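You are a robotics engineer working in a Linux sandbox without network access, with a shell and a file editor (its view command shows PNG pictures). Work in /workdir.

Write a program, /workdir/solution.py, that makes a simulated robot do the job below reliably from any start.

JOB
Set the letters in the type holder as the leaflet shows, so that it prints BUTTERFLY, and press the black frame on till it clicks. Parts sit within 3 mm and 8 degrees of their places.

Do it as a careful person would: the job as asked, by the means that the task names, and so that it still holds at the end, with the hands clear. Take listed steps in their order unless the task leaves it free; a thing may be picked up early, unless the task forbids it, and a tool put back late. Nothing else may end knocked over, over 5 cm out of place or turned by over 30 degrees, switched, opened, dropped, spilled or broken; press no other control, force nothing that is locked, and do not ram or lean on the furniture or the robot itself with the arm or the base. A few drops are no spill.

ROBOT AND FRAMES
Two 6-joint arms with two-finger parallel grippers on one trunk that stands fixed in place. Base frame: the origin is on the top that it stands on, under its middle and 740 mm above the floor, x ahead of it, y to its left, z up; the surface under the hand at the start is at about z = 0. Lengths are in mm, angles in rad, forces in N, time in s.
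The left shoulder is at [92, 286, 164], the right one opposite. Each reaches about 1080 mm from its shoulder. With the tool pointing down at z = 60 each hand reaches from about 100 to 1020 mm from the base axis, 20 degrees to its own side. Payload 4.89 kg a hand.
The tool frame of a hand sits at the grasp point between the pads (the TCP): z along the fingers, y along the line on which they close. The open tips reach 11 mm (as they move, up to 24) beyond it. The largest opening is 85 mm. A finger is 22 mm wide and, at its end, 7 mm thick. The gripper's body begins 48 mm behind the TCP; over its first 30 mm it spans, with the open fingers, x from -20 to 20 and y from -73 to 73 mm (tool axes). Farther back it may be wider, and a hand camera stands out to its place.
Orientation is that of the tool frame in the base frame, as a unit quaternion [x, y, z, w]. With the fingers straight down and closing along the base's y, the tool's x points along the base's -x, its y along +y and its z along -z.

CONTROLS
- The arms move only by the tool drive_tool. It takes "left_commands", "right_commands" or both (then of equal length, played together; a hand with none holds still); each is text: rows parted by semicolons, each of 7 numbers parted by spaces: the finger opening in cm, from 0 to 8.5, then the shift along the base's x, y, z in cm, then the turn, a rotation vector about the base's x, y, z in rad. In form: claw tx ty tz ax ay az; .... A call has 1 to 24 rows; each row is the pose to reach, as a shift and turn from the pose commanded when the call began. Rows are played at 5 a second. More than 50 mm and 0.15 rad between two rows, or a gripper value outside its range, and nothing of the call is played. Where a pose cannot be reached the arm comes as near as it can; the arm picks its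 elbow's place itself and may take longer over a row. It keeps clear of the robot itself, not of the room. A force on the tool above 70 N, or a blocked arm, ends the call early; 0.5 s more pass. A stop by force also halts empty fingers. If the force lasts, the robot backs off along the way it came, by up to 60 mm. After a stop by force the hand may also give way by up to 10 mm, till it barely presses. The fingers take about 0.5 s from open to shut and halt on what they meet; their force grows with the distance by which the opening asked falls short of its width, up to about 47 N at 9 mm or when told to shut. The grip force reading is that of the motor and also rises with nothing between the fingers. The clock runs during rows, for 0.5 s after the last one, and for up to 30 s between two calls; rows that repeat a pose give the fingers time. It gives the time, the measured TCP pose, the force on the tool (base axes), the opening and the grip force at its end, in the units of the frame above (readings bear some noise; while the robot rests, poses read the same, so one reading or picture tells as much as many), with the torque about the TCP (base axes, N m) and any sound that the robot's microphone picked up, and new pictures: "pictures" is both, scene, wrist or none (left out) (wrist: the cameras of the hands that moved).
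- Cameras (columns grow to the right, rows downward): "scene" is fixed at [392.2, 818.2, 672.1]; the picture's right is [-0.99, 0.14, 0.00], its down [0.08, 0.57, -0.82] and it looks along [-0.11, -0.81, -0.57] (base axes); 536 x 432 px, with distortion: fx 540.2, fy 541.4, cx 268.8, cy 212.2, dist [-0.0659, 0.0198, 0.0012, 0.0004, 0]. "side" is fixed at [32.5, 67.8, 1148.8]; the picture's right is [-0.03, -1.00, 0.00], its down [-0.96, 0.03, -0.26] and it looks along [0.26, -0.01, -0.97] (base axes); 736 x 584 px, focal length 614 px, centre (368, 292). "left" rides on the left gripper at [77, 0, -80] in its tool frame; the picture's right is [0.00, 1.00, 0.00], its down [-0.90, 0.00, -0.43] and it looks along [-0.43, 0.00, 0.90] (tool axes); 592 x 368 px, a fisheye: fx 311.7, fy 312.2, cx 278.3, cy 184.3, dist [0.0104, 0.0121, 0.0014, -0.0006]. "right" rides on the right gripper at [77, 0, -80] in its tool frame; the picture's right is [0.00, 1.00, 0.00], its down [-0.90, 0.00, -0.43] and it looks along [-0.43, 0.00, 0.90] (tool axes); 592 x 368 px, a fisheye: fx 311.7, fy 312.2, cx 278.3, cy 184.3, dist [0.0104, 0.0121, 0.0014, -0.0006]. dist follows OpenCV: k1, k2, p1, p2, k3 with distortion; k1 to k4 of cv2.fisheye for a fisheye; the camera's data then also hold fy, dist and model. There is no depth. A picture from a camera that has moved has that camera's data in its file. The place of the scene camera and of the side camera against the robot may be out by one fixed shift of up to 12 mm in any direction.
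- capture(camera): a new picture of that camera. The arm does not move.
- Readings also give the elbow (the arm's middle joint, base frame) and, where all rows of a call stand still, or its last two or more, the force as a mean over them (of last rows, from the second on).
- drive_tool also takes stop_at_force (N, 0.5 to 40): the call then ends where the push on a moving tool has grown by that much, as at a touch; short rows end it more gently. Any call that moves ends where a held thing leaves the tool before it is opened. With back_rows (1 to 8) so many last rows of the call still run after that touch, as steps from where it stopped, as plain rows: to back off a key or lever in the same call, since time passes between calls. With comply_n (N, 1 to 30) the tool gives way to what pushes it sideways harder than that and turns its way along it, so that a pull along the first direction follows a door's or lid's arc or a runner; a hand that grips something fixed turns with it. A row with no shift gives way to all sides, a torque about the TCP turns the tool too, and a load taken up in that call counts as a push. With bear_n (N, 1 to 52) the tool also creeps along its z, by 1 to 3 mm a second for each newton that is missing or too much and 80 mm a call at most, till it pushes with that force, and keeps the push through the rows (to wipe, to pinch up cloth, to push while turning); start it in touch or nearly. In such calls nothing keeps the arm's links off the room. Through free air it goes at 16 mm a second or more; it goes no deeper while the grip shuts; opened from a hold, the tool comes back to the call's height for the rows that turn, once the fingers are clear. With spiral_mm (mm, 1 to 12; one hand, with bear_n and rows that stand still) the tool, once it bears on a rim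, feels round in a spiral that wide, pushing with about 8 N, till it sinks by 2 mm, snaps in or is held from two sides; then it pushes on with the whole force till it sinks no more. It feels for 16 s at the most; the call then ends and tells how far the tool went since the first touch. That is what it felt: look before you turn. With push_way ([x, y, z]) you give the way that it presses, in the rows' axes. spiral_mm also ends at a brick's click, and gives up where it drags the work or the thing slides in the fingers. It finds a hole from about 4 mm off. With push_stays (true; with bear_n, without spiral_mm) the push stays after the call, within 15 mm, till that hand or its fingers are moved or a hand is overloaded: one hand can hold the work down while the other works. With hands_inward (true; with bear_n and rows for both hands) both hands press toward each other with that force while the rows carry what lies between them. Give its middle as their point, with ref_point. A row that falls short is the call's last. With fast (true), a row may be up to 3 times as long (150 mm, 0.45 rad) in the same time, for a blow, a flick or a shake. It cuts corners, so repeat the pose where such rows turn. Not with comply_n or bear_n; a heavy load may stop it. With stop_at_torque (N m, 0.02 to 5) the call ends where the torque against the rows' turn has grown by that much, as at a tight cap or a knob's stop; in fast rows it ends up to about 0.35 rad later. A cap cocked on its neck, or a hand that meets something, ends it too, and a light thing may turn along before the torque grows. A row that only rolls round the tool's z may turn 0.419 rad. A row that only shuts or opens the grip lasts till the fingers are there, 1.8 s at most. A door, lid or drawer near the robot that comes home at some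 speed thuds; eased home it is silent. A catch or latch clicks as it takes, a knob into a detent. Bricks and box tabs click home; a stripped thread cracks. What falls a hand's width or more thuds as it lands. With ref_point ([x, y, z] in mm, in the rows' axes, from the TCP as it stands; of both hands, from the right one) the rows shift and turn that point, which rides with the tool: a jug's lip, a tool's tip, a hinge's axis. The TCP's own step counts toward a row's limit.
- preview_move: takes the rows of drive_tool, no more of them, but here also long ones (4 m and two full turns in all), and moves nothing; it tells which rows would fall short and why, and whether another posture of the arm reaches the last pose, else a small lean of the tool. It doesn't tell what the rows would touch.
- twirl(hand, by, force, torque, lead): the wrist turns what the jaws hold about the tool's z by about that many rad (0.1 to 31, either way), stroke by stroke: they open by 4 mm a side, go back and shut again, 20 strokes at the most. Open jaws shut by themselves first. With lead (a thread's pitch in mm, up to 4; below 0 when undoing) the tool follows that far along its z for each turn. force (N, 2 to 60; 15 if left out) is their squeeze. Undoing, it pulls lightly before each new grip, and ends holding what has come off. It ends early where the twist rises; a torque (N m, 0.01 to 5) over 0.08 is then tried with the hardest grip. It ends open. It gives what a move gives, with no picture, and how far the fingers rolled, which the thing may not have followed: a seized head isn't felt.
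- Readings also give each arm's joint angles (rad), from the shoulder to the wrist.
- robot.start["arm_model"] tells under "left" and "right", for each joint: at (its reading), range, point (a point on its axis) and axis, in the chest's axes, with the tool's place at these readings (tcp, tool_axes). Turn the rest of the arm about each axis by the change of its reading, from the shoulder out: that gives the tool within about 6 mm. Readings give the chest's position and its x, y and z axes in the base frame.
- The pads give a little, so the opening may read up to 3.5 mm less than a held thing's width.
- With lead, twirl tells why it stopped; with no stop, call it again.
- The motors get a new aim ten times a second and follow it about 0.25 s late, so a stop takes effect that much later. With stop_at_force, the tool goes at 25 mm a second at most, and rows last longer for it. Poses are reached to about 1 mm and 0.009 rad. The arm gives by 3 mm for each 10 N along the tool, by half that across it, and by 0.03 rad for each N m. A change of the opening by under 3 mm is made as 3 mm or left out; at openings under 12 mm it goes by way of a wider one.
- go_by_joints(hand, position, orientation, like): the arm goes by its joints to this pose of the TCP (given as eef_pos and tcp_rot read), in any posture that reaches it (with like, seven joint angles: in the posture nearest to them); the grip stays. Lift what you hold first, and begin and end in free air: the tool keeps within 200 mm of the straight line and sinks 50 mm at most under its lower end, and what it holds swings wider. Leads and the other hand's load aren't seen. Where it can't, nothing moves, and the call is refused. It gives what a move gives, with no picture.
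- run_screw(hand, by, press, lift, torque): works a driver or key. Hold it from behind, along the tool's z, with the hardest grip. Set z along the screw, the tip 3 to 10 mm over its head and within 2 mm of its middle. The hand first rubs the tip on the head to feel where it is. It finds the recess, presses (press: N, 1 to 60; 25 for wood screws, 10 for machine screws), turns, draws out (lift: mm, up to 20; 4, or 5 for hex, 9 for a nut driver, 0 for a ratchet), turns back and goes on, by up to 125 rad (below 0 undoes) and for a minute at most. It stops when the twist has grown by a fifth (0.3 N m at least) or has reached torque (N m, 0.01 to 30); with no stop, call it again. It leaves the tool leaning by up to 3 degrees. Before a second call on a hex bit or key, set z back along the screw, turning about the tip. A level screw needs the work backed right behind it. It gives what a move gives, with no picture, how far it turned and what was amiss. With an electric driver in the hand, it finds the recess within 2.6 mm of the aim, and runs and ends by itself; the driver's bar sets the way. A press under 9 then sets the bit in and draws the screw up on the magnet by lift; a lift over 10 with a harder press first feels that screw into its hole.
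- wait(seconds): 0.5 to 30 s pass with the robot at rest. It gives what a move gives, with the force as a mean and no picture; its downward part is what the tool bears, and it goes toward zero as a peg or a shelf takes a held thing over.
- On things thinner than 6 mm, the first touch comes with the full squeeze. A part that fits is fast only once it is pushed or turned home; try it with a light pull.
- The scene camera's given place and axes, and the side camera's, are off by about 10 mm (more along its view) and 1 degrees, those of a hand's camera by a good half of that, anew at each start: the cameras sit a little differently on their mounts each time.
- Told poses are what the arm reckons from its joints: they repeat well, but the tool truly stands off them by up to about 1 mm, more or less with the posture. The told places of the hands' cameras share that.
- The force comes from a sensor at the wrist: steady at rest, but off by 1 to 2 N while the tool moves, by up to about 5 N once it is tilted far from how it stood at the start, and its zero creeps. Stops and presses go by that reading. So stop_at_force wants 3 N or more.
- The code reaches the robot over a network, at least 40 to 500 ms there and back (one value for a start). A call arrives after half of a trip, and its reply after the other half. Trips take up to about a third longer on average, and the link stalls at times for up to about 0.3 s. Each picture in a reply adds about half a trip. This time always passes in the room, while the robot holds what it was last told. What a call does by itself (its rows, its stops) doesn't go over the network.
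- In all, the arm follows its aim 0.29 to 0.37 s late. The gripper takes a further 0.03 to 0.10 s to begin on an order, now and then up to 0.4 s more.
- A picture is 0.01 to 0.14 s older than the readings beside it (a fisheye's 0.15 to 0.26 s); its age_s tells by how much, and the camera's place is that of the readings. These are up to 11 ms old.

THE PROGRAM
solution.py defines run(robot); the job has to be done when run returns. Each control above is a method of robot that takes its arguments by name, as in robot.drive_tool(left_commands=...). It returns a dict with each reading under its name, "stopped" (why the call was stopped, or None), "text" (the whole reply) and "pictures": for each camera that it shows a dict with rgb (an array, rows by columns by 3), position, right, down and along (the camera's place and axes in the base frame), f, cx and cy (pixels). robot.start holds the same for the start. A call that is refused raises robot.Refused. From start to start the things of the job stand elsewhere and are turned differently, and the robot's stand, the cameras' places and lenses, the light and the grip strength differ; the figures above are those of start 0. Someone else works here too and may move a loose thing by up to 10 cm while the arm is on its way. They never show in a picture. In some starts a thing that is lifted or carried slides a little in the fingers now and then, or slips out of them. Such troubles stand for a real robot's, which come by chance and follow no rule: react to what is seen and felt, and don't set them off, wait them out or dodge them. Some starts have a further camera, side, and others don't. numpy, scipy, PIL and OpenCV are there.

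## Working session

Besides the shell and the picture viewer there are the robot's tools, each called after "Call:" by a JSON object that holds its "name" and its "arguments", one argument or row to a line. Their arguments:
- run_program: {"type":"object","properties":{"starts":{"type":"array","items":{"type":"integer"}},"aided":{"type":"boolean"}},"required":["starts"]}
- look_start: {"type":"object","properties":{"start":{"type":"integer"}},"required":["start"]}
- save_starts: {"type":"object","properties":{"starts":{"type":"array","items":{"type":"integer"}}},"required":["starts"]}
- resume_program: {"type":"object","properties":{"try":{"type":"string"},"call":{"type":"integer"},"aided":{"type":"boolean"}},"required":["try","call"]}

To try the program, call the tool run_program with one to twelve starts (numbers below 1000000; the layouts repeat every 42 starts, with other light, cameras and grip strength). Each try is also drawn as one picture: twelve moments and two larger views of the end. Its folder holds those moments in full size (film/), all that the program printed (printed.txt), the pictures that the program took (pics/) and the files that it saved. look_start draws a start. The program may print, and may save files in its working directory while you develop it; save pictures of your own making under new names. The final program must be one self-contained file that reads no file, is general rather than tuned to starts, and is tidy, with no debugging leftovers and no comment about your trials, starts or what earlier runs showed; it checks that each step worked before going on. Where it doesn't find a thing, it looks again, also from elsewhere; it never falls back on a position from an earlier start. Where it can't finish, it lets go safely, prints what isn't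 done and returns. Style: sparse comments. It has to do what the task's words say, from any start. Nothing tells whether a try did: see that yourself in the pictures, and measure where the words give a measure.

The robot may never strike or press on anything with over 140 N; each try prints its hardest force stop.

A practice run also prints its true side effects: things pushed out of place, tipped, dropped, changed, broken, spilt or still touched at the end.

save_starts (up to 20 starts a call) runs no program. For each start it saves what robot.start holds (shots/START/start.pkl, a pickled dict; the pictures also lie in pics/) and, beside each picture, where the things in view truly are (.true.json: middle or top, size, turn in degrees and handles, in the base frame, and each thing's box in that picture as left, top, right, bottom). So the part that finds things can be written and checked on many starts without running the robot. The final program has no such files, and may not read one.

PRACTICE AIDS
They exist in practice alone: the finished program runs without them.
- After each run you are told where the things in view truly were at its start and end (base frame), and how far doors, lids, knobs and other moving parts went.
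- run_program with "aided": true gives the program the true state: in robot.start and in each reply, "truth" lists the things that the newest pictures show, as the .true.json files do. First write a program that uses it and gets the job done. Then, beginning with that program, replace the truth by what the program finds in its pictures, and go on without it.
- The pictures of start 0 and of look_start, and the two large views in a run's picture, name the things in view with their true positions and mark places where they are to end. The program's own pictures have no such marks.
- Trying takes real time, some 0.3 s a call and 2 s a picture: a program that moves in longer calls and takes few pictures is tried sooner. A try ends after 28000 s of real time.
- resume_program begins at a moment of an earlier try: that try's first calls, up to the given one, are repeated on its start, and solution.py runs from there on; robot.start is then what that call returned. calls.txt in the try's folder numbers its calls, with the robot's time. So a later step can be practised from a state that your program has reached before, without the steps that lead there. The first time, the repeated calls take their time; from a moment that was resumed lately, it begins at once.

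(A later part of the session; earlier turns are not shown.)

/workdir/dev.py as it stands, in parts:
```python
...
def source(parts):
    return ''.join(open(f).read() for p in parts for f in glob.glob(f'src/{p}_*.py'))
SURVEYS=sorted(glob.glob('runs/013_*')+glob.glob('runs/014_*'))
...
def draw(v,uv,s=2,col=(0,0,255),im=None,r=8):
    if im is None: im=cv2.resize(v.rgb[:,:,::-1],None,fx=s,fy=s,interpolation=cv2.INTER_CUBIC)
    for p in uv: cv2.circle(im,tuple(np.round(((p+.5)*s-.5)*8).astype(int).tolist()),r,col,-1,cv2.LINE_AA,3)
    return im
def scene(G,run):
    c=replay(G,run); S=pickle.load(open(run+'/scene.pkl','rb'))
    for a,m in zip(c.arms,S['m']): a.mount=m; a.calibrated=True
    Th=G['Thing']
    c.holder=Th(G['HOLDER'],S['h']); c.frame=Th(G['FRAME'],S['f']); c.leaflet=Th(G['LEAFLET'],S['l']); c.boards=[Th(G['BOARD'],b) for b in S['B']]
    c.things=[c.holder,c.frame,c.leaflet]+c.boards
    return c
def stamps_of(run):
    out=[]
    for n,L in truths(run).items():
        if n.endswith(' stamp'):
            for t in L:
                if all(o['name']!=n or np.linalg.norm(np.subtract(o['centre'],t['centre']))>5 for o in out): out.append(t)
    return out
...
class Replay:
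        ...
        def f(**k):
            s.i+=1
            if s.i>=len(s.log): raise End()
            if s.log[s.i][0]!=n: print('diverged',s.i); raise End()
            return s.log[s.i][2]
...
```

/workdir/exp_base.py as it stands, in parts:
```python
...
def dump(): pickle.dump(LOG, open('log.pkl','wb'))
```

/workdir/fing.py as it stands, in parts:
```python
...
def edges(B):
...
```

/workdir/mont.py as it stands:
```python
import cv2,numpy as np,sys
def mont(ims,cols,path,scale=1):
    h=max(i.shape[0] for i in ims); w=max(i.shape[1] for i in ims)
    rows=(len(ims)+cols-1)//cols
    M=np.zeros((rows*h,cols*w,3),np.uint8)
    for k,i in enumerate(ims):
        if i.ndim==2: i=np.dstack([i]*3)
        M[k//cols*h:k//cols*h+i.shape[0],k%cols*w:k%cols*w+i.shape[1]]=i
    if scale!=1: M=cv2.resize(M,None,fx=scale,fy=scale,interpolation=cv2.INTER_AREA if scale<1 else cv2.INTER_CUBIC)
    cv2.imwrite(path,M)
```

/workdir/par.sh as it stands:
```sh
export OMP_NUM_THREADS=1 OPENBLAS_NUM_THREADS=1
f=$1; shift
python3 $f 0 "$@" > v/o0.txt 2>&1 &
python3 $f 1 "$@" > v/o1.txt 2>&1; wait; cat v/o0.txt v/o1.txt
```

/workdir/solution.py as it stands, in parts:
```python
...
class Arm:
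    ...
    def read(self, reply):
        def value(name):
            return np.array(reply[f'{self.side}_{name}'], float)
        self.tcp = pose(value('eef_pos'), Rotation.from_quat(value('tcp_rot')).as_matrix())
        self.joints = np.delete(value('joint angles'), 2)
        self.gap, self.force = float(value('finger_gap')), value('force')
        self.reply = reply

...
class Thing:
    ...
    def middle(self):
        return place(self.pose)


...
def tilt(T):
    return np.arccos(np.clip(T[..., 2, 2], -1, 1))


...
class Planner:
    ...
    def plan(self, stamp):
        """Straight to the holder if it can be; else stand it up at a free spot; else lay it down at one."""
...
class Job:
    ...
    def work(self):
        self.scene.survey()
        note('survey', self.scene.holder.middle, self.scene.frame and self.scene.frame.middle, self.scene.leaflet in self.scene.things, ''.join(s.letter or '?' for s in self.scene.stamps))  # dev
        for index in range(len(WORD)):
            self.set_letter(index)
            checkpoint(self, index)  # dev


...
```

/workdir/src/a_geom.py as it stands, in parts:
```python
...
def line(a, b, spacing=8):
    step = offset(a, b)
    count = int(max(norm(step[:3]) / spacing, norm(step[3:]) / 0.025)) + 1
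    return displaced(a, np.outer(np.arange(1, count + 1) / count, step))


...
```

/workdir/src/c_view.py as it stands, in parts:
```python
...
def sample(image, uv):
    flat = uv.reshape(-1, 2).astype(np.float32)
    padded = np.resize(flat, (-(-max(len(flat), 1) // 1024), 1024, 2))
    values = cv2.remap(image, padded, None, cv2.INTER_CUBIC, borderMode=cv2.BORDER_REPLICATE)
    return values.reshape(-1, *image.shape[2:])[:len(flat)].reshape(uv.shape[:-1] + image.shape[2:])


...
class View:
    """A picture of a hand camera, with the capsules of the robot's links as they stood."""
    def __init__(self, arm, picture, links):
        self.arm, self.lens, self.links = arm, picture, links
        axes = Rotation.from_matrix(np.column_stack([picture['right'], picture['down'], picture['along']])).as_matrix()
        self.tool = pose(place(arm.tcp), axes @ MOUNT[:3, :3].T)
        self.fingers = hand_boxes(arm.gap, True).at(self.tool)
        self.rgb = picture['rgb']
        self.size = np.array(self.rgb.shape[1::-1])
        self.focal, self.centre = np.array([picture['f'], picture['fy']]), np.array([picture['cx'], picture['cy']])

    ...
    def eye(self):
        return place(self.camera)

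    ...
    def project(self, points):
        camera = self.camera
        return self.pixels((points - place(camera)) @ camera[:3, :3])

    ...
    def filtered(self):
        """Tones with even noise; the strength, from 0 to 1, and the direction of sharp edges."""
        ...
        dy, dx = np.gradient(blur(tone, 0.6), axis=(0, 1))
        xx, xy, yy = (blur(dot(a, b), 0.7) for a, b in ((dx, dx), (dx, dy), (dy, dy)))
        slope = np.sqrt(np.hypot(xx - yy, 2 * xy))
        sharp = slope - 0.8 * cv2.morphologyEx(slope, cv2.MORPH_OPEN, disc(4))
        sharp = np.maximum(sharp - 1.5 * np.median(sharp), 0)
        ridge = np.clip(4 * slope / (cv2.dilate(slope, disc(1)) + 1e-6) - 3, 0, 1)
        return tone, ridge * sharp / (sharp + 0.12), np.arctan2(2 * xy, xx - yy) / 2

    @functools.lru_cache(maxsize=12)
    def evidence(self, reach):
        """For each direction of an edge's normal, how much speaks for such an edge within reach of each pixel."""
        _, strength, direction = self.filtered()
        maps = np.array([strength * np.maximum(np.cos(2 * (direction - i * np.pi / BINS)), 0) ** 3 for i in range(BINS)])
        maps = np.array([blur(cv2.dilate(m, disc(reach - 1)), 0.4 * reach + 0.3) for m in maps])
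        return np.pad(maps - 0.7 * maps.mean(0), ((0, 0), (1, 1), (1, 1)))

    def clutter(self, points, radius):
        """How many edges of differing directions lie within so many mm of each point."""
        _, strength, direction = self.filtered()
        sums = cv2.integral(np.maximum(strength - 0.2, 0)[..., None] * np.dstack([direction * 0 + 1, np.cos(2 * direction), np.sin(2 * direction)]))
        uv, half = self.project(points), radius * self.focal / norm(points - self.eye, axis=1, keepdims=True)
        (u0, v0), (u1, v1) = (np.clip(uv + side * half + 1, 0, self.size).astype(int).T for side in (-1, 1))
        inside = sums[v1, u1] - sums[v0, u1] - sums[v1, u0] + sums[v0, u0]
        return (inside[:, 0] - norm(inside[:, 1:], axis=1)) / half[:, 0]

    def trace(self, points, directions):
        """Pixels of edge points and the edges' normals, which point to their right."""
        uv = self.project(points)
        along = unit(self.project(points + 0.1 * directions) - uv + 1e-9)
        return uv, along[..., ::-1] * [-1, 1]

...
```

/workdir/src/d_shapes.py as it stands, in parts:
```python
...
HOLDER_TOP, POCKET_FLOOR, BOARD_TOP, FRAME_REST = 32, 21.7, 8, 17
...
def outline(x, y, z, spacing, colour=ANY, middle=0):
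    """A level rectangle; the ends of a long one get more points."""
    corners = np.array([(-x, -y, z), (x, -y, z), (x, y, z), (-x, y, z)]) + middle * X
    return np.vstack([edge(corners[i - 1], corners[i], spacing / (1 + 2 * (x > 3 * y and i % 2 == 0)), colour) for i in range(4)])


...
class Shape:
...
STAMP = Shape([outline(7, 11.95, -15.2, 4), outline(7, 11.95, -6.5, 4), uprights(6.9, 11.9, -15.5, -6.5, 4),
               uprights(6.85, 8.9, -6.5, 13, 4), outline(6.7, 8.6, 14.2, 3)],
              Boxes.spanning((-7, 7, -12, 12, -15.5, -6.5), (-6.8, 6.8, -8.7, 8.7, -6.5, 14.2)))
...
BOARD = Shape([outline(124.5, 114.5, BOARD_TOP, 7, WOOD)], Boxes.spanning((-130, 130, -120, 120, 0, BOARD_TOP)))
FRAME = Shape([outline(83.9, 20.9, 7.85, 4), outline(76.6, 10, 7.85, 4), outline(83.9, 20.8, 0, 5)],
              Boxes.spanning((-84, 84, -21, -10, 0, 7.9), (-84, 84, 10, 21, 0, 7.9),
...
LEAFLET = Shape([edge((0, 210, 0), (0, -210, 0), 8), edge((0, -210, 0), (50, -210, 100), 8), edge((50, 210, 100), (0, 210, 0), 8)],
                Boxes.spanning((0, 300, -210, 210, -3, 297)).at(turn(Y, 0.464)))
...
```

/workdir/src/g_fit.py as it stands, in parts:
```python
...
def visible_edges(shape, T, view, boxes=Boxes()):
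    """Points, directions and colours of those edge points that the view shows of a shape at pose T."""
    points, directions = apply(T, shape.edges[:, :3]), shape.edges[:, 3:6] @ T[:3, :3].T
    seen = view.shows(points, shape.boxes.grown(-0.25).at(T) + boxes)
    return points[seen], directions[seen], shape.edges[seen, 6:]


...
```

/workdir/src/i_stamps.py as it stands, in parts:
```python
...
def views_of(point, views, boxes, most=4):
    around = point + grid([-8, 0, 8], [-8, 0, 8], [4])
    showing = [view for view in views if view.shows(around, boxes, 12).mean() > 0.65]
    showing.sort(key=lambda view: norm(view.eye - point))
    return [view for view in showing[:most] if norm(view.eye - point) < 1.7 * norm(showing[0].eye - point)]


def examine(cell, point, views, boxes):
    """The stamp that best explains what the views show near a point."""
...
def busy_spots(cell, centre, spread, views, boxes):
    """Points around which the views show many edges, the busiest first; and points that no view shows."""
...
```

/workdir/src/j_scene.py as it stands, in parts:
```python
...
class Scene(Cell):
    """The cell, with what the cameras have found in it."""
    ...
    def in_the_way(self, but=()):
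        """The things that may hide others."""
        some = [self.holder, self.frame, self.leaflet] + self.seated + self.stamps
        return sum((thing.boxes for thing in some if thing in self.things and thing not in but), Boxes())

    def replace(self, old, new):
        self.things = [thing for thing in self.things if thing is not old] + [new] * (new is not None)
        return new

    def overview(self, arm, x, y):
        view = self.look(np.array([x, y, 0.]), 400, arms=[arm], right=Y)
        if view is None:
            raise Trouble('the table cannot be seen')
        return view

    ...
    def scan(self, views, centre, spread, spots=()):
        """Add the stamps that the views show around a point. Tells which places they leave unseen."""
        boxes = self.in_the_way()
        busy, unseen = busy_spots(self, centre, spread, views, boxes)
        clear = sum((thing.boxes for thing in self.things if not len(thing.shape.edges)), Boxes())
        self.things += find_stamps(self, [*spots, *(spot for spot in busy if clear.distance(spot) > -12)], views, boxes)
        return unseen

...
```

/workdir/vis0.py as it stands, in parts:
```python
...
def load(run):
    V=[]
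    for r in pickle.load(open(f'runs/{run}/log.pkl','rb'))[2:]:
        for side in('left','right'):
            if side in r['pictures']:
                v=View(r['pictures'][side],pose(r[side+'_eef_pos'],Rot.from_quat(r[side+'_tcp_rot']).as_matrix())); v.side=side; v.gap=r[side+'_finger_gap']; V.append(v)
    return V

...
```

View /workdir/v/a.png

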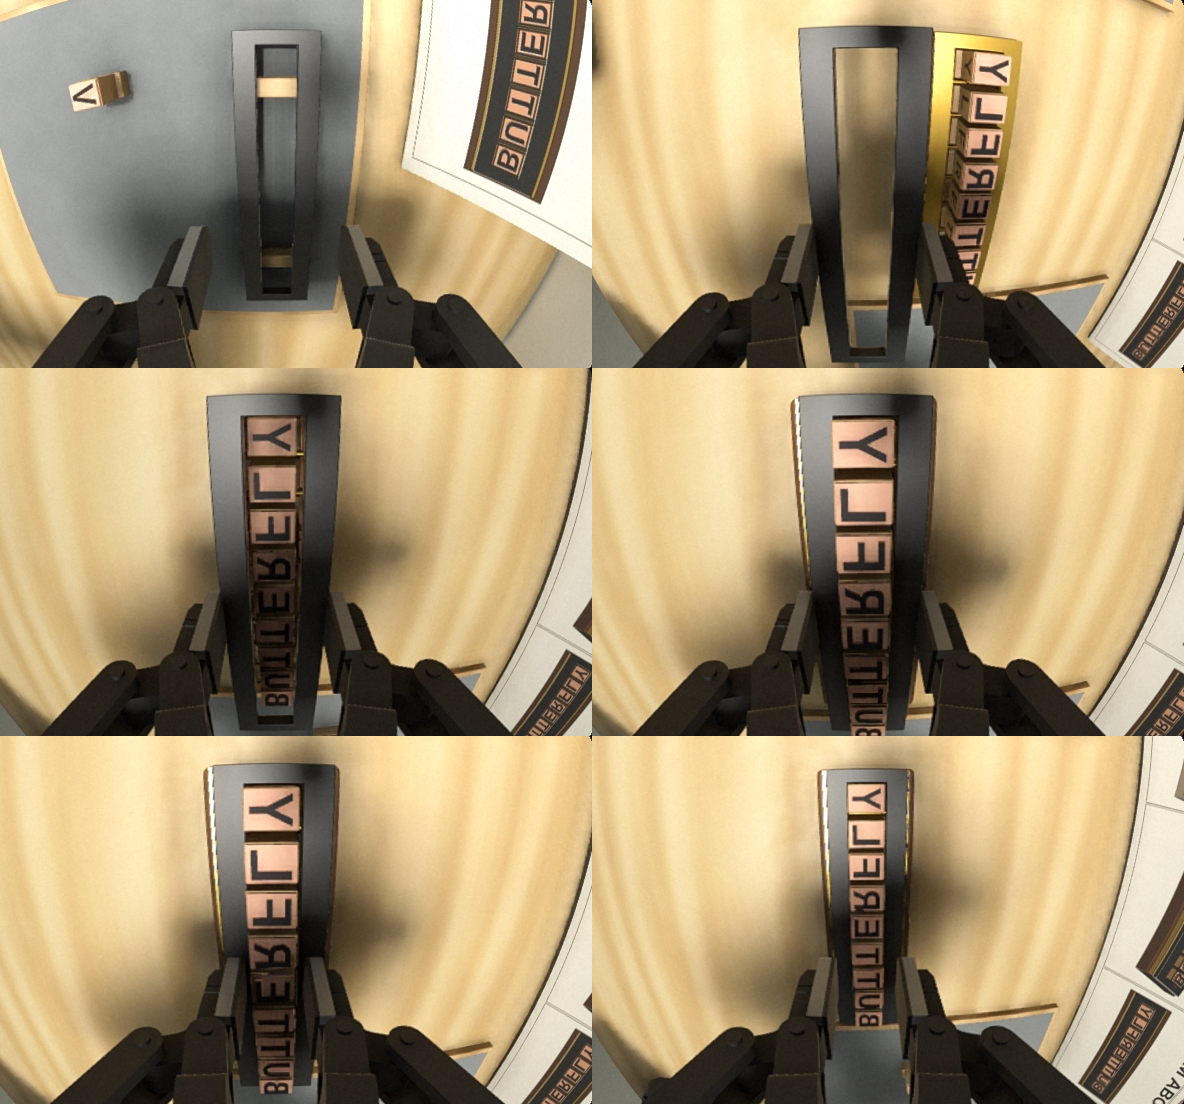

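```bash
cd /workdir; grep -n -E "survey|>|lost|trouble" runs/016_start49/notes.txt | cut -c1-170 | head -30; cat > t13.py <<'E'
from dev import *
G={'__name__':'x'}; src=open('runs/016_start49/solution.py').read(); exec(src,G); globals().update(G)
run_='runs/016_start49'
st=pickle.load(open(run_+'/state_4.pkl','rb')); print(st['call'])
R=Replay(run_); R.i=st['call']; R.start=R.log[R.i][2]
job=Job(R); G['restore'](job,run_+'/state_4.pkl'); s=job.scene
def show(): print([(t.letter or '?',t.middle.round().tolist(),round(np.degrees(tilt(t.pose))),round(float(t.match),2),round(float(t.likeness),2),t.looks) for t in s.stamps])
show()
for t in s.stamps:
    t0=time.time(); g=job.planner.plan(t); print(t.letter,t.middle,g and g.name,time.time()-t0)
L=R.log
for i in range(st['call'],len(L)):
    n,k,r=L[i]
    if r.get('pictures'):
        sd=list(r['pictures'])[0]; p=r['pictures'][sd]; e=np.array(p['position']); a=np.array(p['along'])
        print(i,sd[0],(e+a*(15-e[2])/a[2]).round().astype(int)[:2].tolist(),int(e[2]),end='; ')
        if i>st['call']+110: break
E
python3 t13.py 2>&1 | cut -c1-3000
```

```text
1:28 100s survey [216.9   52.98  -0.01] [ 322.65 -228.15   16.8 ] True VTTPUAFELB??
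2:28 100s > B B [227.31 352.75  23.43] 0 ('right', 0.7, np.int64(1974)) [330.  120.   15.5]
6:38 160s > B B [330.27 120.28  15.5 ] 0 ('left', 0.7, -1) False
16:50 193s > U U [  55.96 -224.51   15.51] 0 ('right', 0.7, np.int64(235)) [330.  -40.   15.5]
20:60 224s > U U [329.96 -39.78  15.5 ] 0 ('right', 0.7, -1) False
30:72 256s > T T [ 369.04 -133.5    23.45] 0 ('right', 0.7, -1) False
40:84 289s > T T [181.9  264.05  23.5 ] 0 ('right', 0.7, -1) False
50:97 333s > E E [346.27 213.78  23.47] 0 ('left', 0.7, -1) False
75:<run_path>.Trouble: no arm can take the stamp
111
[('V', [227.0, -170.0, 23.0], 0, 0.7, 0.97, 0), ('P', [270.0, 222.0, 23.0], 0, 0.64, 0.95, 0), ('A', [266.0, 362.0, 23.0], 0, 0.58, 0.95, 0), ('F', [79.0, -113.0, 15.0], 0, 0.58, 0.9, 0), ('L', [174.0, 334.0, 23.0], 0, 0.54, 0.9, 0), ('?', [437.0, 296.0, 11.0], 99, 0.56, 0.06, 0), ('?', [94.0, 282.0, 11.0], 99, 0.53, 0.23, 0), ('?', [382.0, 172.0, 15.0], 105, 0.44, 0.67, 0)]
V [ 226.71 -169.92   23.43] ('right', 0.7, -1) 0.2312312126159668
P [270.2  221.83  23.45] ('right', 0.7, -1) 0.23306965827941895
A [265.89 361.78  23.41] ('right', 0.7, -1) 0.20895600318908691
F [  79.05 -112.99   15.47] ('left', 0.7, -1) 0.2279214859008789
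L [173.8  333.69  23.44] ('right', 0.7, np.int64(1739)) 1.1066269874572754
None [436.71 296.39  10.85] ('left', 0.7, np.int64(6875)) 3.3948235511779785
None [ 93.54 282.09  10.87] ('left', 0.7, np.int64(19950)) 2.082110643386841
None [382.49 171.63  14.75] ('left', 0.7, np.int64(6785)) 2.4168860912323
111 l [214, 47] 192; 112 l [417, 287] 170; 113 l [82, 265] 170; 114 l [371, 154] 174; 115 l [374, 165] 175; 116 l [123, 272] 97; 117 l [100, 265] 171; 118 l [62, -12] 249; 119 l [137, -134] 178; 120 l [145, -135] 175; 121 l [152, 152] 178; 122 l [162, 168] 175; 123 l [150, 169] 175; 124 l [57, -52] 249; 125 l [124, -143] 178; 126 l [132, -147] 175; 127 l [36, 8] 244; 128 l [36, 9] 244; 129 l [36, 9] 244; 130 l [41, 31] 250; 131 l [141, -113] 175; 132 l [149, -124] 176; 133 l [5, 204] 249; 134 l [27, 78] 283; 135 l [27, 78] 283; 136 l [27, 78] 283; 137 l [27, 78] 283; 138 l [27, 78] 283; 139 l [27, 78] 283; 140 l [27, 77] 283; 141 l [26, 77] 283; 142 l [26, 77] 283; 144 l [13, -113] 250; 145 l [32, -95] 253; 146 l [31, -95] 252; 147 l [31, -95] 253; 148 l [31, -95] 253; 149 l [31, -95] 253; 150 l [31, -95] 253; 151 l [31, -95] 253; 152 l [31, -95] 253; 153 l [31, -95] 253; 154 l [31, -95] 253; 155 l [31, -95] 253; 156 l [31, -95] 253; 157 l [31, -95] 253; 158 l [31, -95] 253; 159 l [31, -95] 253; 160 l [31, -95] 253; 161 l [31, -95] 253; 162 l [31, -95] 253; 169 l [31, -95] 253; 170 l [31, -95] 253; 171 l [31, -95] 253; 175 l [31, -95] 253; 176 l [31, -95] 253; 177 l [31, -95] 253; 178 l [31, -95] 253; 179 l [31, -95] 253; 180 l [31, -95] 253; 181 l [73, -231] 249; 182 l [118, -123] 174; 183 l [128, -111] 184; 184 l [136, -190] 110; 185 l [10, 325] 243; 187 l [12, 114] 269; 188 l [12, 114] 269; 189 l [12, 114] 269; 190 l [12, 114] 269; 191 l [12, 114] 269; 192 l [12, 114] 269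; 193 l [12, 114] 269; 194 l [12, 114] 269; 195 l [12, 114] 269; 197 l [18, 105] 318; 198 l [18, 105] 318; 199 l [18, 105] 318; 201 l [478, -248] 249; 202 l [65, -286] 242; 203 l [65, -286] 242; 204 l [65, -286] 242; 205 l [45, -283] 243; 206 l [136, -327] 227; 207 l [142, -331] 179; 208 l [148, -331] 183; 209 l [140, -332] 232; 211 l [132, -317] 184; 212 l [126, -307] 224; 213 l [137, -314] 175; 214 l [160, 466] 243; 216 l [109, -325] 242; 217 l [143, -318] 176; 218 l [462, 379] 250; 219 l [133, -338] 242; 220 l [55, -314] 221; 221 l [3, -313] 187; 222 l [137, -304] 184; 
```

```bash
cd /workdir; cat > t13.py <<'E'
from dev import *
G={'__name__':'x'}; src=open('runs/016_start49/solution.py').read(); exec(src,G); globals().update(G)
run_='runs/016_start49'
R=Replay(run_,127)
job=Job(R); s=job.scene
def show(): print(R.i,[(t.letter or '?',*t.middle.round().astype(int).tolist(),round(np.degrees(tilt(t.pose))),round(float(t.match),2),round(float(t.likeness),2),t.looks) for t in s.stamps if not t.letter or t.letter in 'RY'])
for nm in 'inspect','search_at':
    def w(nm=nm,f=getattr(s,nm)):
        def g(a):
            f(a); print(nm,getattr(a,'middle',a).round(),end=' '); show()
        return g
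    setattr(s,nm,w())
try: job.work()
except End: pass
L=R.log
ims=[L[i][2]['pictures']['left']['rgb'][:,:,::-1] for i in (112,113,114,116,117,120)]
cv2.imwrite('v/a.png',np.vstack([np.hstack(ims[:2]),np.hstack(ims[2:4]),np.hstack(ims[4:])]))
E
python3 t13.py 2>&1 | cut -c1-400; rm -f state_*.pkl notes.txt
```

```text
Traceback (most recent call last):
  File "/workdir/t13.py", line 13, in <module>
    try: job.work()
         ~~~~~~~~^^
  File "<string>", line 1528, in work
  File "<string>", line 1545, in checkpoint
AttributeError: 'NoneType' object has no attribute 'log'
```

View /workdir/v/a.png

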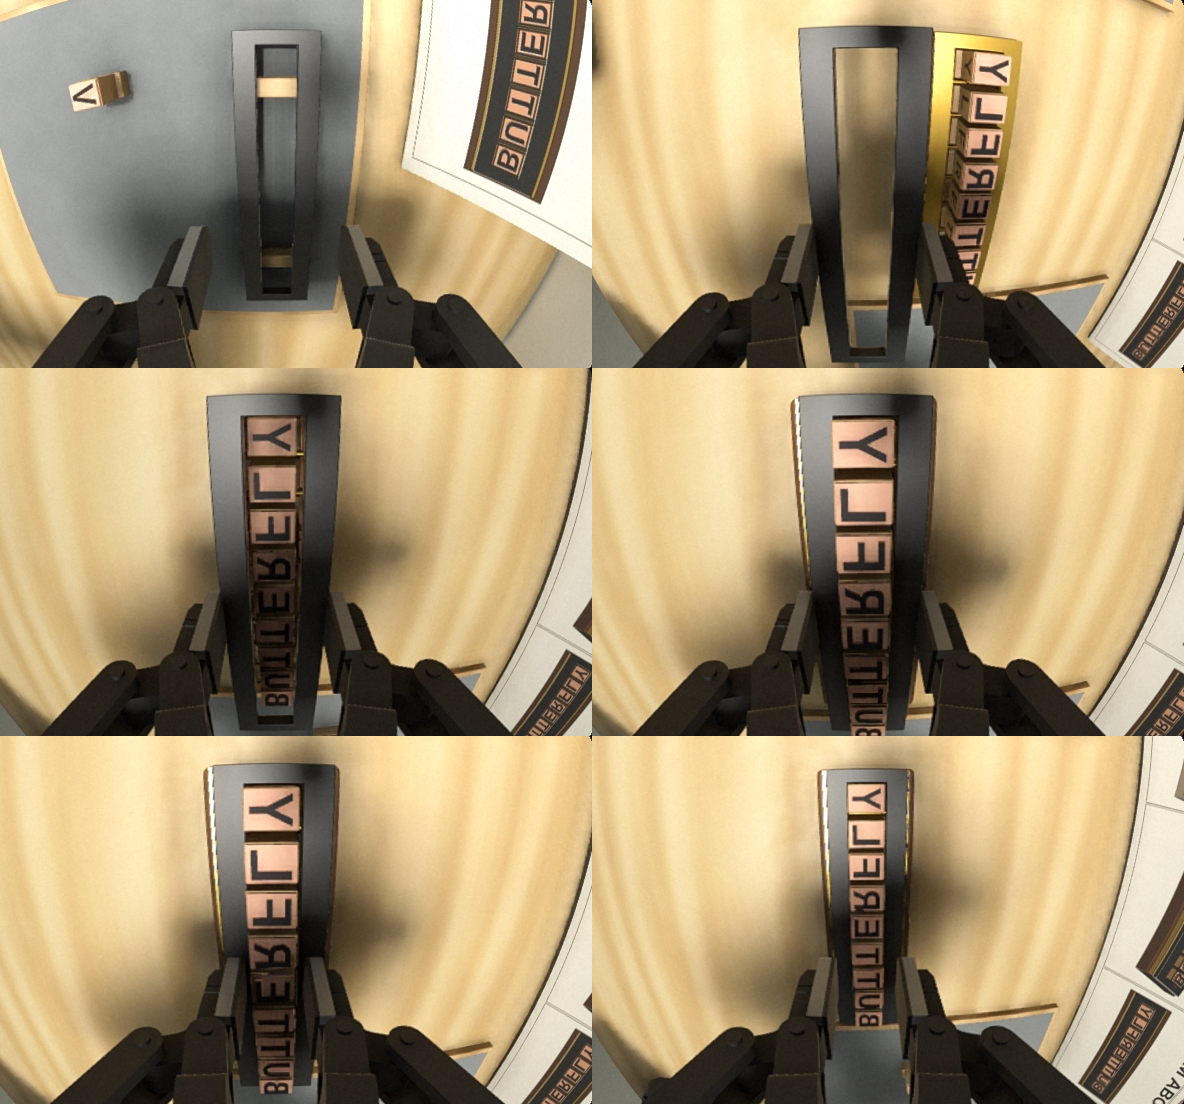

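```bash
cd /workdir; sed -i "s/^run_=/G['checkpoint']=G['note']=lambda *a:None\nrun_=/" t13.py; python3 t13.py 2>&1 | cut -c1-400
```

```text
inspect [437. 296.  11.] 112 [('?', 94, 282, 11, 99, 0.53, 0.23, 0), ('?', 382, 172, 15, 105, 0.44, 0.67, 0)]
inspect [ 94. 282.  11.] 113 [('?', 382, 172, 15, 105, 0.44, 0.67, 0), ('?', 93, 283, 11, 99, 0.45, 0.19, 1)]
inspect [382. 172.  15.] 114 [('?', 93, 283, 11, 99, 0.45, 0.19, 1), ('?', 386, 183, 15, 180, 0.52, 0.0, 0)]
inspect [386. 183.  15.] 115 [('?', 93, 283, 11, 99, 0.45, 0.19, 1)]
inspect [ 93. 283.  11.] 116 [('?', 91, 283, 11, 99, 0.55, 0.69, 2)]
inspect [ 91. 283.  11.] 117 [('?', 94, 283, 11, 99, 0.5, 0.34, 3)]
inspect [ 94. 283.  11.] 117 [('?', 94, 283, 11, 99, 0.5, 0.34, 4)]
search_at [47. 15. 16.] 118 [('?', 94, 283, 11, 99, 0.5, 0.34, 4), ('?', 120, -123, 19, 153, 0.56, 0.0, 0), ('?', 143, 170, 19, 155, 0.49, 0.0, 0)]
inspect [ 120. -123.   19.] 119 [('?', 94, 283, 11, 99, 0.5, 0.34, 4), ('?', 143, 170, 19, 155, 0.49, 0.0, 0), ('?', 128, -125, 16, 180, 0.51, 0.0, 0)]
inspect [ 128. -125.   16.] 120 [('?', 94, 283, 11, 99, 0.5, 0.34, 4), ('?', 143, 170, 19, 155, 0.49, 0.0, 0)]
inspect [143. 170.  19.] 121 [('?', 94, 283, 11, 99, 0.5, 0.34, 4), ('?', 153, 186, 15, 180, 0.55, 0.0, 0)]
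inspect [153. 186.  15.] 122 [('?', 94, 283, 11, 99, 0.5, 0.34, 4), ('?', 140, 187, 15, 180, 0.5, 0.0, 0)]
inspect [140. 187.  15.] 123 [('?', 94, 283, 11, 99, 0.5, 0.34, 4)]
search_at [ 43. -25.  16.] 124 [('?', 94, 283, 11, 99, 0.5, 0.34, 4), ('?', 115, -125, 19, 157, 0.57, 0.0, 0)]
inspect [ 115. -125.   19.] 125 [('?', 94, 283, 11, 99, 0.5, 0.34, 4), ('?', 123, -130, 15, 180, 0.63, 0.0, 0)]
inspect [ 123. -130.   15.] 126 [('?', 94, 283, 11, 99, 0.5, 0.34, 4)]
```

View /workdir/v/a.png

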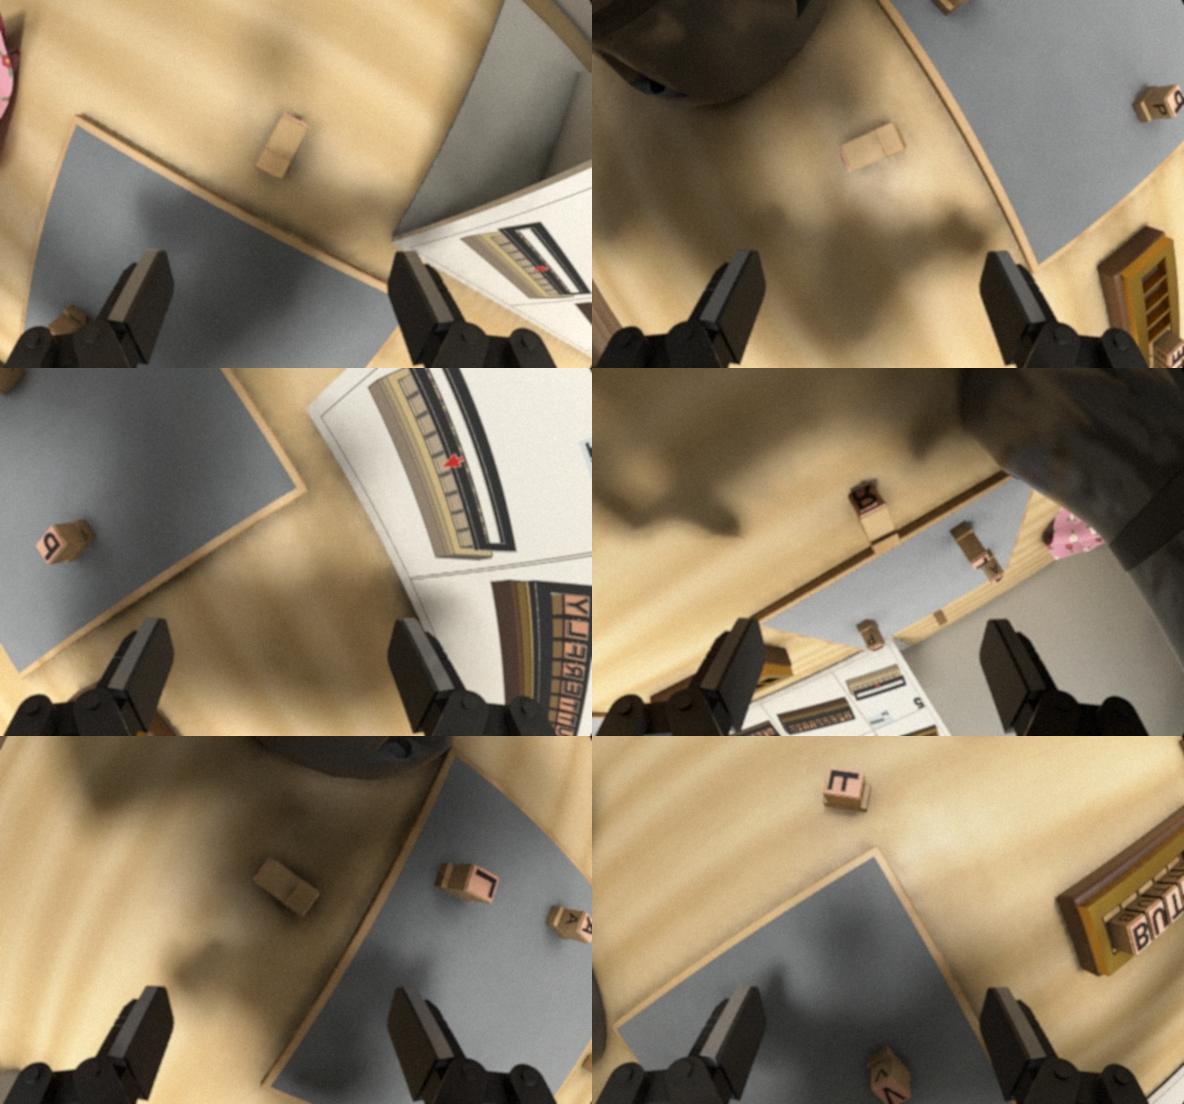

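```bash
cd /workdir; python3 - <<'E'
import json,glob,collections
c=collections.Counter(); lay={}
for k in range(42):
    seen={}
    for f in glob.glob(f'shots/{k}/pics/*.true.json'):
        for t in json.load(open(f))['things']:
            if t['name'].endswith(' stamp'): seen[t['name'],tuple(t['centre'])]=t
    for (n,p),t in seen.items():
        c['distr' if n[7] in 'apv' else 'word',t['tilt']//10*10,p[2]]+=1
    lay[k]=''.join(sorted(n[7] for n,p in seen))
print(sorted(c.items())); print(set(''.join(lay.values())))
E
ls runs/014_start55; sed -n 1,40p t9.py | cut -c1-220
```

```text
[(('distr', 0, 23.0), 98), (('word', 0, 15.0), 90), (('word', 0, 23.0), 232), (('word', 10, 18.0), 1), (('word', 10, 19.0), 1), (('word', 20, 18.0), 2), (('word', 20, 19.0), 3), (('word', 90, 7.0), 38), (('word', 90, 11.0), 11)]
{'p', 't', 'f', 'e', 'u', 'b', 'a', 'v', 'y', 'l', 'r'}
calls.txt
film
film.png
log.pkl
pics
printed.txt
scene.pkl
solution.py
truth.pkl
from dev import *
exec(source('abcdefghi'))
def dims(shape,obs,groups):
    E=shape.edges[:,:3]
    for name,g,cx in groups:
        A=np.vstack([(o[2]*np.c_[np.sign(E[:,0]-cx)*(abs(shape.edges[:,3])<.5),np.sign(E[:,1])*(abs(shape.edges[:,4])<.5),np.ones(len(E))])[g] for o in obs]); d=np.concatenate([o[0][g] for o in obs]); w=np.concatenate([o
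        x=np.zeros(3)
        for _ in range(8):
            ww=w/(1+((d-A@x)/.8)**2)**2; x=np.linalg.solve(A.T*ww@A+np.eye(3),A.T*ww@d)
        print(name,x,round(ww.sum()/w.sum(),2),round(w.mean(),2))
def res(th,v):
    T=th.pose;S=th.shape
    pts,dirs=apply(T,S.edges[:,:3]),S.edges[:,3:6]@T[:3,:3].T
    seen=v.shows(pts,S.boxes.grown(-.25).at(T)); uv,n=v.trace(pts,dirs); d,w=v.find_edges(uv,n,S.edges[:,6:],2)
    return d,w*seen,100*dot(v.project(pts[:,None]+0.01*np.eye(3))-uv[:,None],n[:,None])@T[:3,:3]
fo=[];ho=[];ims=[]
for k,run in enumerate(SURVEYS):
    c=scene(globals(),run)
    for th,o in ((c.frame,fo),(c.holder,ho)):
        W=[v for v in c.views if norm(v.eye-th.middle)<270 and v.shows(th.middle[None]+30*Z,margin=60)[0]]
        fit([th],W,(4,3,2,1.5))
        for v in W:
            t=Thing(th.shape,th.pose); fit([t],[v],(2,1.5)); o.append(res(t,v))
        if th is c.frame and k<3:
            v=min(W,key=lambda v:norm(v.eye-th.middle)); im=draw(v,v.project(visible_edges(FRAME,th.pose,v)[0]),2.5,r=6)
            ims.append(cv2.getRectSubPix(im,(620,600),tuple(map(float,v.project(th.middle)*2.5))))
    lf=truths(run)['stamp leaflet'][0]; T=pose([*lf['centre'][:2],0])@turn(Z,np.radians(lf['yaw']+90))@pose(-96*X)
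    if k<3:
        v=c.views[1]; im=draw(v,v.project(visible_edges(LEAFLET,T,v)[0]),1.05,r=8); ims.append(im[100:])
        v=c.views[0]; im=draw(v,v.project(visible_edges(TABLE_END,pose(c.holder.middle+[0,-665,0])@turn(Z,-np.pi/2),v)[0]),1.05,r=8); ims[-1]=np.vstack([ims[-1],im[:314]])
E=FRAME.edges
dims(FRAME,fo,[('top',(E[:,2]==8)&((abs(E[:,0])==84)|(abs(E[:,1])==21)),0),('win',(E[:,2]==8)&(abs(E[:,0])<84)&(abs(E[:,1])<21)&((abs(E[:,0])==76.5)|(abs(E[:,1])==10)),0),('bot',E[:,2]==0,0)])
E=HOLDER.edges
dims(HOLDER,ho,[('top',E[:,2]==32,0),('pock',E[:,2]<32,np.round(E[:,0]/PITCH)*PITCH)])
mont(ims[::2]+ims[1::2],3,'v/a.png')
```

```bash
cd /workdir; python3 - <<'E'
p='src/c_view.py'; s=open(p).read()
s=s.replace("""        self.focal, self.centre = np""","""        self.known = np.full(self.rgb.shape[:2], np.nan, np.float32)
        self.focal, self.centre = np""")
s=s.replace('''    @functools.lru_cache(maxsize=12)
    def evidence(self, reach):
        """For each direction of an edge's normal, how much speaks for such an edge within reach of each pixel."""
        _, strength, direction = self.filtered()
''','''    def discount(self, points, directions):
        """Let these edges, which are explained, speak for nothing else."""
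        for a, b in self.project(points[:, None] + directions[:, None] * [[-5], [5]]):
            cv2.line(self.known, a.round().astype(int), b.round().astype(int), np.arctan2(*(b - a) * [1, -1]), 4)
        View.evidence.cache_clear()

    def is_known(self, uv, normals):
        u, v = uv.round().astype(int).T
        return np.cos(2 * (np.arctan2(normals[:, 1], normals[:, 0]) - self.known[v, u])) > 0.6

    def fresh_edges(self):
        _, strength, direction = self.filtered()
        return strength * ~(np.cos(2 * (direction - self.known)) > 0.3), direction

    @functools.lru_cache(maxsize=12)
    def evidence(self, reach):
        """For each direction of an edge's normal, how much speaks for such an edge within reach of each pixel."""
        strength, direction = self.fresh_edges()
''')
s=s.replace('''each point."""
        _, strength, direction = self.filtered()
''','''each point."""
        strength, direction = self.fresh_edges()
''')
open(p,'w').write(s)
p='src/g_fit.py'; s=open(p).read()
s=s.replace("""    return points[seen], directions[seen], shape.edges[seen, 6:]
""","""    seen[seen] = ~view.is_known(*view.trace(points[seen], directions[seen]))
    return points[seen], directions[seen], shape.edges[seen, 6:]
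""")
open(p,'w').write(s)
p='src/d_shapes.py'; s=open(p).read()
s=s.replace("FRAME = Shape(","BOARD_RIM = Shape([BOARD.edges, outline(130, 120, BOARD_TOP, 7), outline(130, 120, 0, 7)], BOARD.boxes)\nFRAME = Shape(")
open(p,'w').write(s)
p='src/j_scene.py'; s=open(p).read()
s=s.replace('''    def overview(self''','''    def discount_fixtures(self, view):
        fixtures = [(BOARD_RIM if thing.shape is BOARD else LEAFLET, thing.pose) for thing in self.things if thing.shape in (BOARD, LEAFLET)]
        for points, directions, _ in [visible_edges(shape, T, view) for shape, T in fixtures]:
            view.discount(points, directions)

    def overview(self''')
s=s.replace("""        boxes = self.in_the_way()
        busy, unseen""","""        boxes = self.in_the_way()
        for view in views:
            self.discount_fixtures(view)
        busy, unseen""")
open(p,'w').write(s)
E
cat > t14.py <<'E'
from dev import *
G={}; exec(source('abcdefgij'),G); globals().update(G)
part=int(sys.argv[1]); out=[]
for run in SURVEYS[part::2]:
    c=scene(G,run); S=stamps_of(run); P=np.array([t['centre'] for t in S])
    boxes=c.holder.boxes+c.frame.boxes+c.leaflet.boxes
    near=[v for v in c.views if v.eye[2]<270]
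    for v in near[::2]:
        Scene.discount_fixtures(c,v)
        spots,_=busy_spots(c,c.holder.middle,(250,430),[v],boxes)
        spots=[p for p in spots if norm(p-v.eye)<290 and norm(P-p,axis=1).min()>32 and views_of(p,[v],boxes)][:5]
        for p in spots:
            s=examine(c,p,[v],boxes); out.append((run,v.call,'junk',s.middle,s.match,s.likeness,s.merit,0,tilt(s.pose),norm(p-v.eye),norm(P-s.middle,axis=1).min()))
    for t,p in zip(S,P):
        for v in near:
            if norm(p-v.eye)<290 and views_of(p,[v],boxes) and (t['tilt']>5 or hash((v.call,p[0]))%8==0):
                Scene.discount_fixtures(c,v)
                s=examine(c,p+[3,-2,0],[v],boxes); out.append((run,v.call,t['name'][7],s.middle,s.match,s.likeness,s.merit,t['tilt'],tilt(s.pose),norm(p-v.eye),norm(s.middle-p),s.letter))
pickle.dump(out,open(f'v/d{part}.pkl','wb'))
E
cat > t15.py <<'E'
from dev import *
D=pickle.load(open('v/d0.pkl','rb'))+pickle.load(open('v/d1.pkl','rb'))
J=[d for d in D if d[2]=='junk' and d[10]>20]
q=[0,5,25,50,75,95,100]
print('junk',len(J),np.percentile([d[6] for d in J],q))
for d in sorted(J,key=lambda d:-d[6])[:10]: print('  ',d[0][5:],d[1],d[3].round(),np.array(d[4:9]))
for name,f in ('up',lambda t:t<5),('tilt',lambda t:5<t<50),('broad',lambda t:80<t<95),('narrow',lambda t:t>=95):
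    T=[d for d in D if d[2]!='junk' and f(d[7])]
    ok=[d for d in T if d[10]<3.5 and abs(np.degrees(d[8])-d[7])<8]
    print(name,len(T),len(ok),np.percentile([d[6] for d in ok],q) if ok else '', 'read',sum(d[11]==d[2].upper() for d in T),'wrong',sum(d[11] not in (None,d[2].upper()) for d in T))
    for d in [d for d in T if not any(d is o for o in ok)][:6]: print('  ',d[0][5:],d[1],d[2],d[3].round(),np.array(d[4:11]))
E
time bash par.sh t14.py; python3 t15.py
```

```text
junk 486 [0.03 0.2  0.28 0.35 0.42 0.53 0.67]
   014_start65 41 [ 42. -14.  11.] [0.67 0.   0.67 0.   1.72]
   014_start77 21 [ 244. -189.   37.] [0.68 0.49 0.64 0.   3.07]
   014_start77 23 [ 244. -189.   37.] [0.67 0.5  0.63 0.   3.07]
   014_start77 25 [ 244. -189.   38.] [0.66 0.46 0.62 0.   3.07]
   014_start64 16 [ 299. -176.   38.] [0.51 0.74 0.61 0.   0.09]
   014_start55 14 [297. -77.  46.] [0.54 0.7  0.6  0.   0.03]
   013_start49 6 [211. 154.  14.] [0.63 0.17 0.59 0.   1.76]
   014_start63 12 [ 435. -417.   23.] [0.45 0.72 0.58 0.   0.  ]
   014_start64 29 [543.  98.  11.] [0.57 0.59 0.57 0.   1.72]
   014_start64 29 [333. -19.  37.] [0.45 0.75 0.57 0.   0.08]
up 69 64 [0.49 0.64 0.86 0.94 1.01 1.1  1.12] read 61 wrong 0
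   013_start49 10 t [ 368. -130.   16.] [  0.68   0.95   1.04   0.     0.   270.     8.27]
   014_start55 19 u [ 246. -276.   10.] [  0.41   0.15   0.37   0.     1.57 170.81  14.4 ]
   014_start55 36 r [257. 281.  19.] [  0.57   0.     0.53   0.     2.8  166.74   4.39]
   013_start45 11 f [ 240. -302.   15.] [  0.63   0.92   0.94   0.     0.   277.9    8.84]
   014_start73 32 r [210. 120.  16.] [  0.49   0.94   0.83   0.     0.   238.62   7.59]
tilt 21 10 [0.46 0.5  0.66 0.76 0.81 0.85 0.87] read 16 wrong 0
   013_start43 38 b [305. 449.  15.] [  0.3    0.9    0.59  23.     0.   145.38   6.8 ]
   014_start55 12 f [ 217. -190.   15.] [  0.61   0.13   0.61  24.     3.14 265.27   5.24]
   014_start55 13 f [ 207. -194.   16.] [  0.26   0.89   0.55  24.     0.   247.02   7.45]
   014_start55 14 f [ 211. -195.   16.] [  0.26   0.83   0.49  24.     0.   247.     4.99]
   014_start55 15 f [ 210. -195.   15.] [  0.26   0.89   0.54  24.     0.   247.     5.35]
   014_start55 16 f [ 215. -198.   14.] [  0.54   0.33   0.5   24.     1.81 253.71   7.9 ]
broad 132 125 [0.39 0.46 0.56 0.61 0.69 0.8  0.91] read 19 wrong 0
   014_start65 14 u [ 124. -271.   10.] [  0.65   0.     0.61  90.     1.9  246.13   3.83]
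   014_start65 15 u [ 125. -271.   10.] [  0.64   0.     0.6   90.     1.95 246.09   3.98]
   014_start65 16 u [ 124. -271.   11.] [  0.66   0.     0.62  90.     1.89 246.09   4.43]
   014_start65 17 u [ 118. -274.   15.] [  0.51   0.     0.51  90.     0.   235.54  10.22]
   013_start52 16 f [ 207. -205.   10.] [  0.57   0.     0.53  90.     1.81 248.17   3.51]
   014_start61 21 f [ 211. -299.   11.] [  0.56   0.     0.52  90.     2.   165.9    4.45]
narrow 37 36 [0.41 0.43 0.5  0.77 0.88 1.   1.05] read 26 wrong 0
   014_start64 23 t [ 456. -227.   19.] [  0.39   0.92   0.71  99.     1.72 150.68  10.63]
real	1m17.139s
user	2m22.567s
sys	0m1.602s
```

```bash
cd /workdir; sed -i 's/out.append((run,v.call,.junk.,s.middle/crop(v,s); out.append((run,v.call,"junk",s.middle/; s/out.append((run,v.call,t\[/crop(v,s); out.append((run,v.call,t[/' t14.py; python3 - <<'E'
s=open('t14.py').read()
s=s.replace("for run in SURVEYS","""crops=[]
def crop(v,s):
    uv=v.project(s.middle); im=cv2.getRectSubPix(v.rgb,(80,80),tuple(map(float,uv)))[:,:,::-1]
    crops.append((im,v.project(visible_edges(STAMP,s.pose,v)[0])-uv+39.5))
for run in SURVEYS""").replace("pickle.dump(out,","pickle.dump([o+(None,)*(12-len(o))+(c,) for o,c in zip(out,crops)],")
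open('t14.py','w').write(s)
open('t15.py','a').write('''
def tile(d):
    im=cv2.resize(d[12][0],None,fx=2,fy=2,interpolation=cv2.INTER_CUBIC); im=draw(None,d[12][1],2,im=im,r=5)
    return cv2.putText(im,'%.2f'%d[6],(2,14),0,.5,(255,255,255),1)
JJ=[]
for d in sorted(J,key=lambda d:-d[6]):
    if not any(o[0]==d[0] and np.linalg.norm(o[3]-d[3])<10 for o in JJ): JJ.append(d)
T=sorted([d for d in D if d[2]!='junk' and d[7]>80],key=lambda d:d[6])
B=[d for d in D if d[2]!='junk' and not(d[10]<3.5 and abs(np.degrees(d[8])-d[7])<8)]
ims=[tile(d) for d in (JJ[:24]+T[:8]+B[::max(1,len(B)//8)][:8]+JJ[24:40])[:40]]
cv2.imwrite('v/a.png',np.vstack([np.hstack(ims[i:i+8]) for i in range(0,40,8)]))
''')
E
bash par.sh t14.py; python3 t15.py >/dev/null
```

```text
(no output)
```

View /workdir/v/a.png

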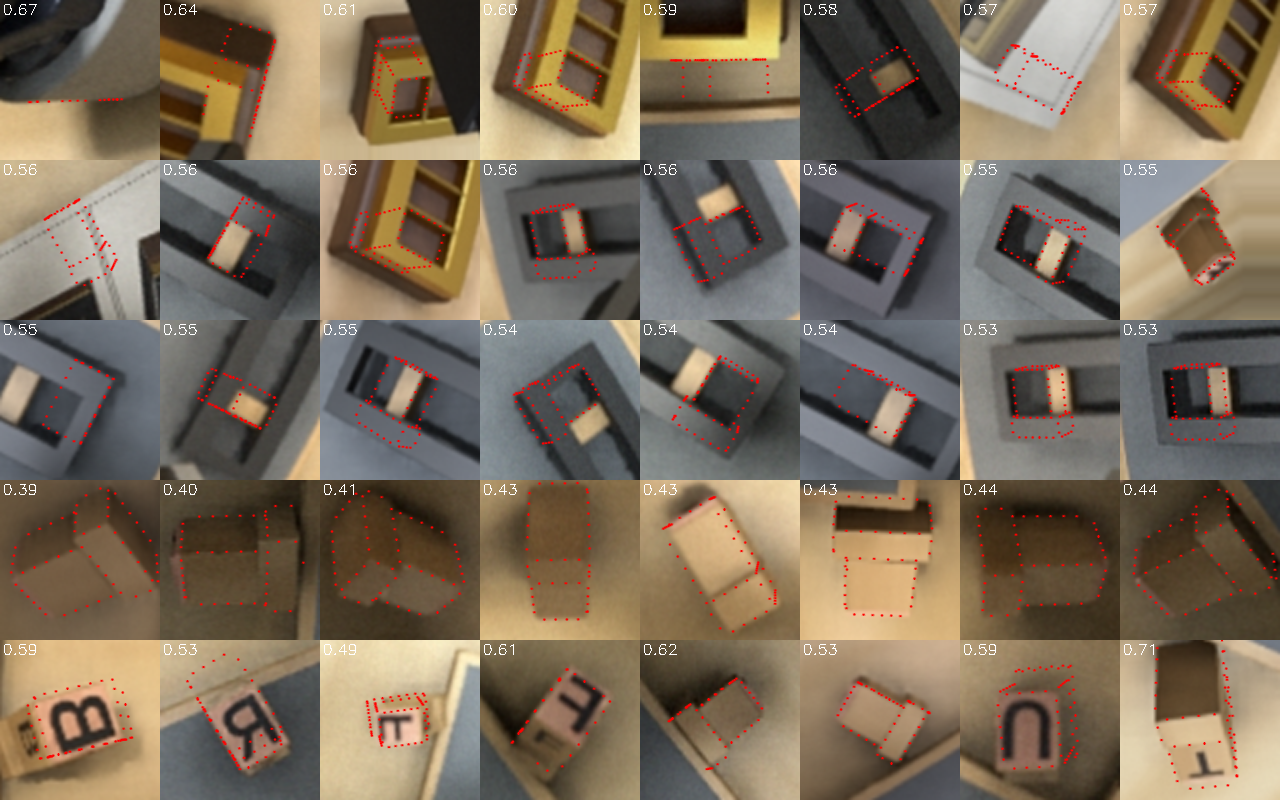

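```bash
cd /workdir; cat > t16.py <<'E'
from dev import *
G={}; exec(source('abcdefgij'),G); globals().update(G)
for run in SURVEYS:
    c=scene(G,run); S=stamps_of(run); o=[]
    for arm in c.arms:
        v=[v for v in c.views if v.arm is arm and v.eye[2]<270][3]
        rng=np.random.default_rng(0); uv=rng.uniform([20,20],[570,230],(600,2)); a=rng.uniform(0,6.3,600); n=np.c_[np.cos(a),np.sin(a)]
        steps=np.arange(-2.5,2.51,.25); t=n[:,::-1]*[1,-1]
        P=np.mean([sample(v.tone,uv[:,None]+k*t[:,None]+steps[:,None]*n[:,None]) for k in (-1.5,0,1.5)],0)
        pk=norm(P[:,4:]-P[:,:-4],axis=2).max(1)
        d=norm(np.diff(v.tone,axis=1),axis=2)
        o+=[np.median(d),*np.percentile(pk,[25,50,70])]
    print(run[5:],np.array(o).round(2))
E
python3 t16.py
```

```text
013_start43 [0.07 0.06 0.09 0.14 0.11 0.09 0.14 0.22]
013_start45 [0.07 0.05 0.1  0.18 0.08 0.05 0.11 0.27]
013_start49 [0.09 0.08 0.13 0.16 0.1  0.08 0.13 0.26]
013_start52 [0.07 0.06 0.1  0.15 0.07 0.06 0.12 0.31]
014_start55 [0.12 0.11 0.16 0.24 0.11 0.1  0.16 0.31]
014_start61 [0.11 0.1  0.16 0.21 0.11 0.08 0.15 0.24]
014_start63 [0.06 0.05 0.09 0.14 0.12 0.11 0.16 0.25]
014_start64 [0.08 0.07 0.1  0.16 0.07 0.05 0.11 0.2 ]
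014_start65 [0.09 0.09 0.13 0.17 0.1  0.1  0.14 0.19]
014_start73 [0.07 0.06 0.1  0.18 0.06 0.06 0.09 0.13]
014_start77 [0.09 0.08 0.13 0.25 0.07 0.07 0.1  0.14]
014_start82 [0.07 0.06 0.1  0.17 0.08 0.08 0.12 0.17]
```

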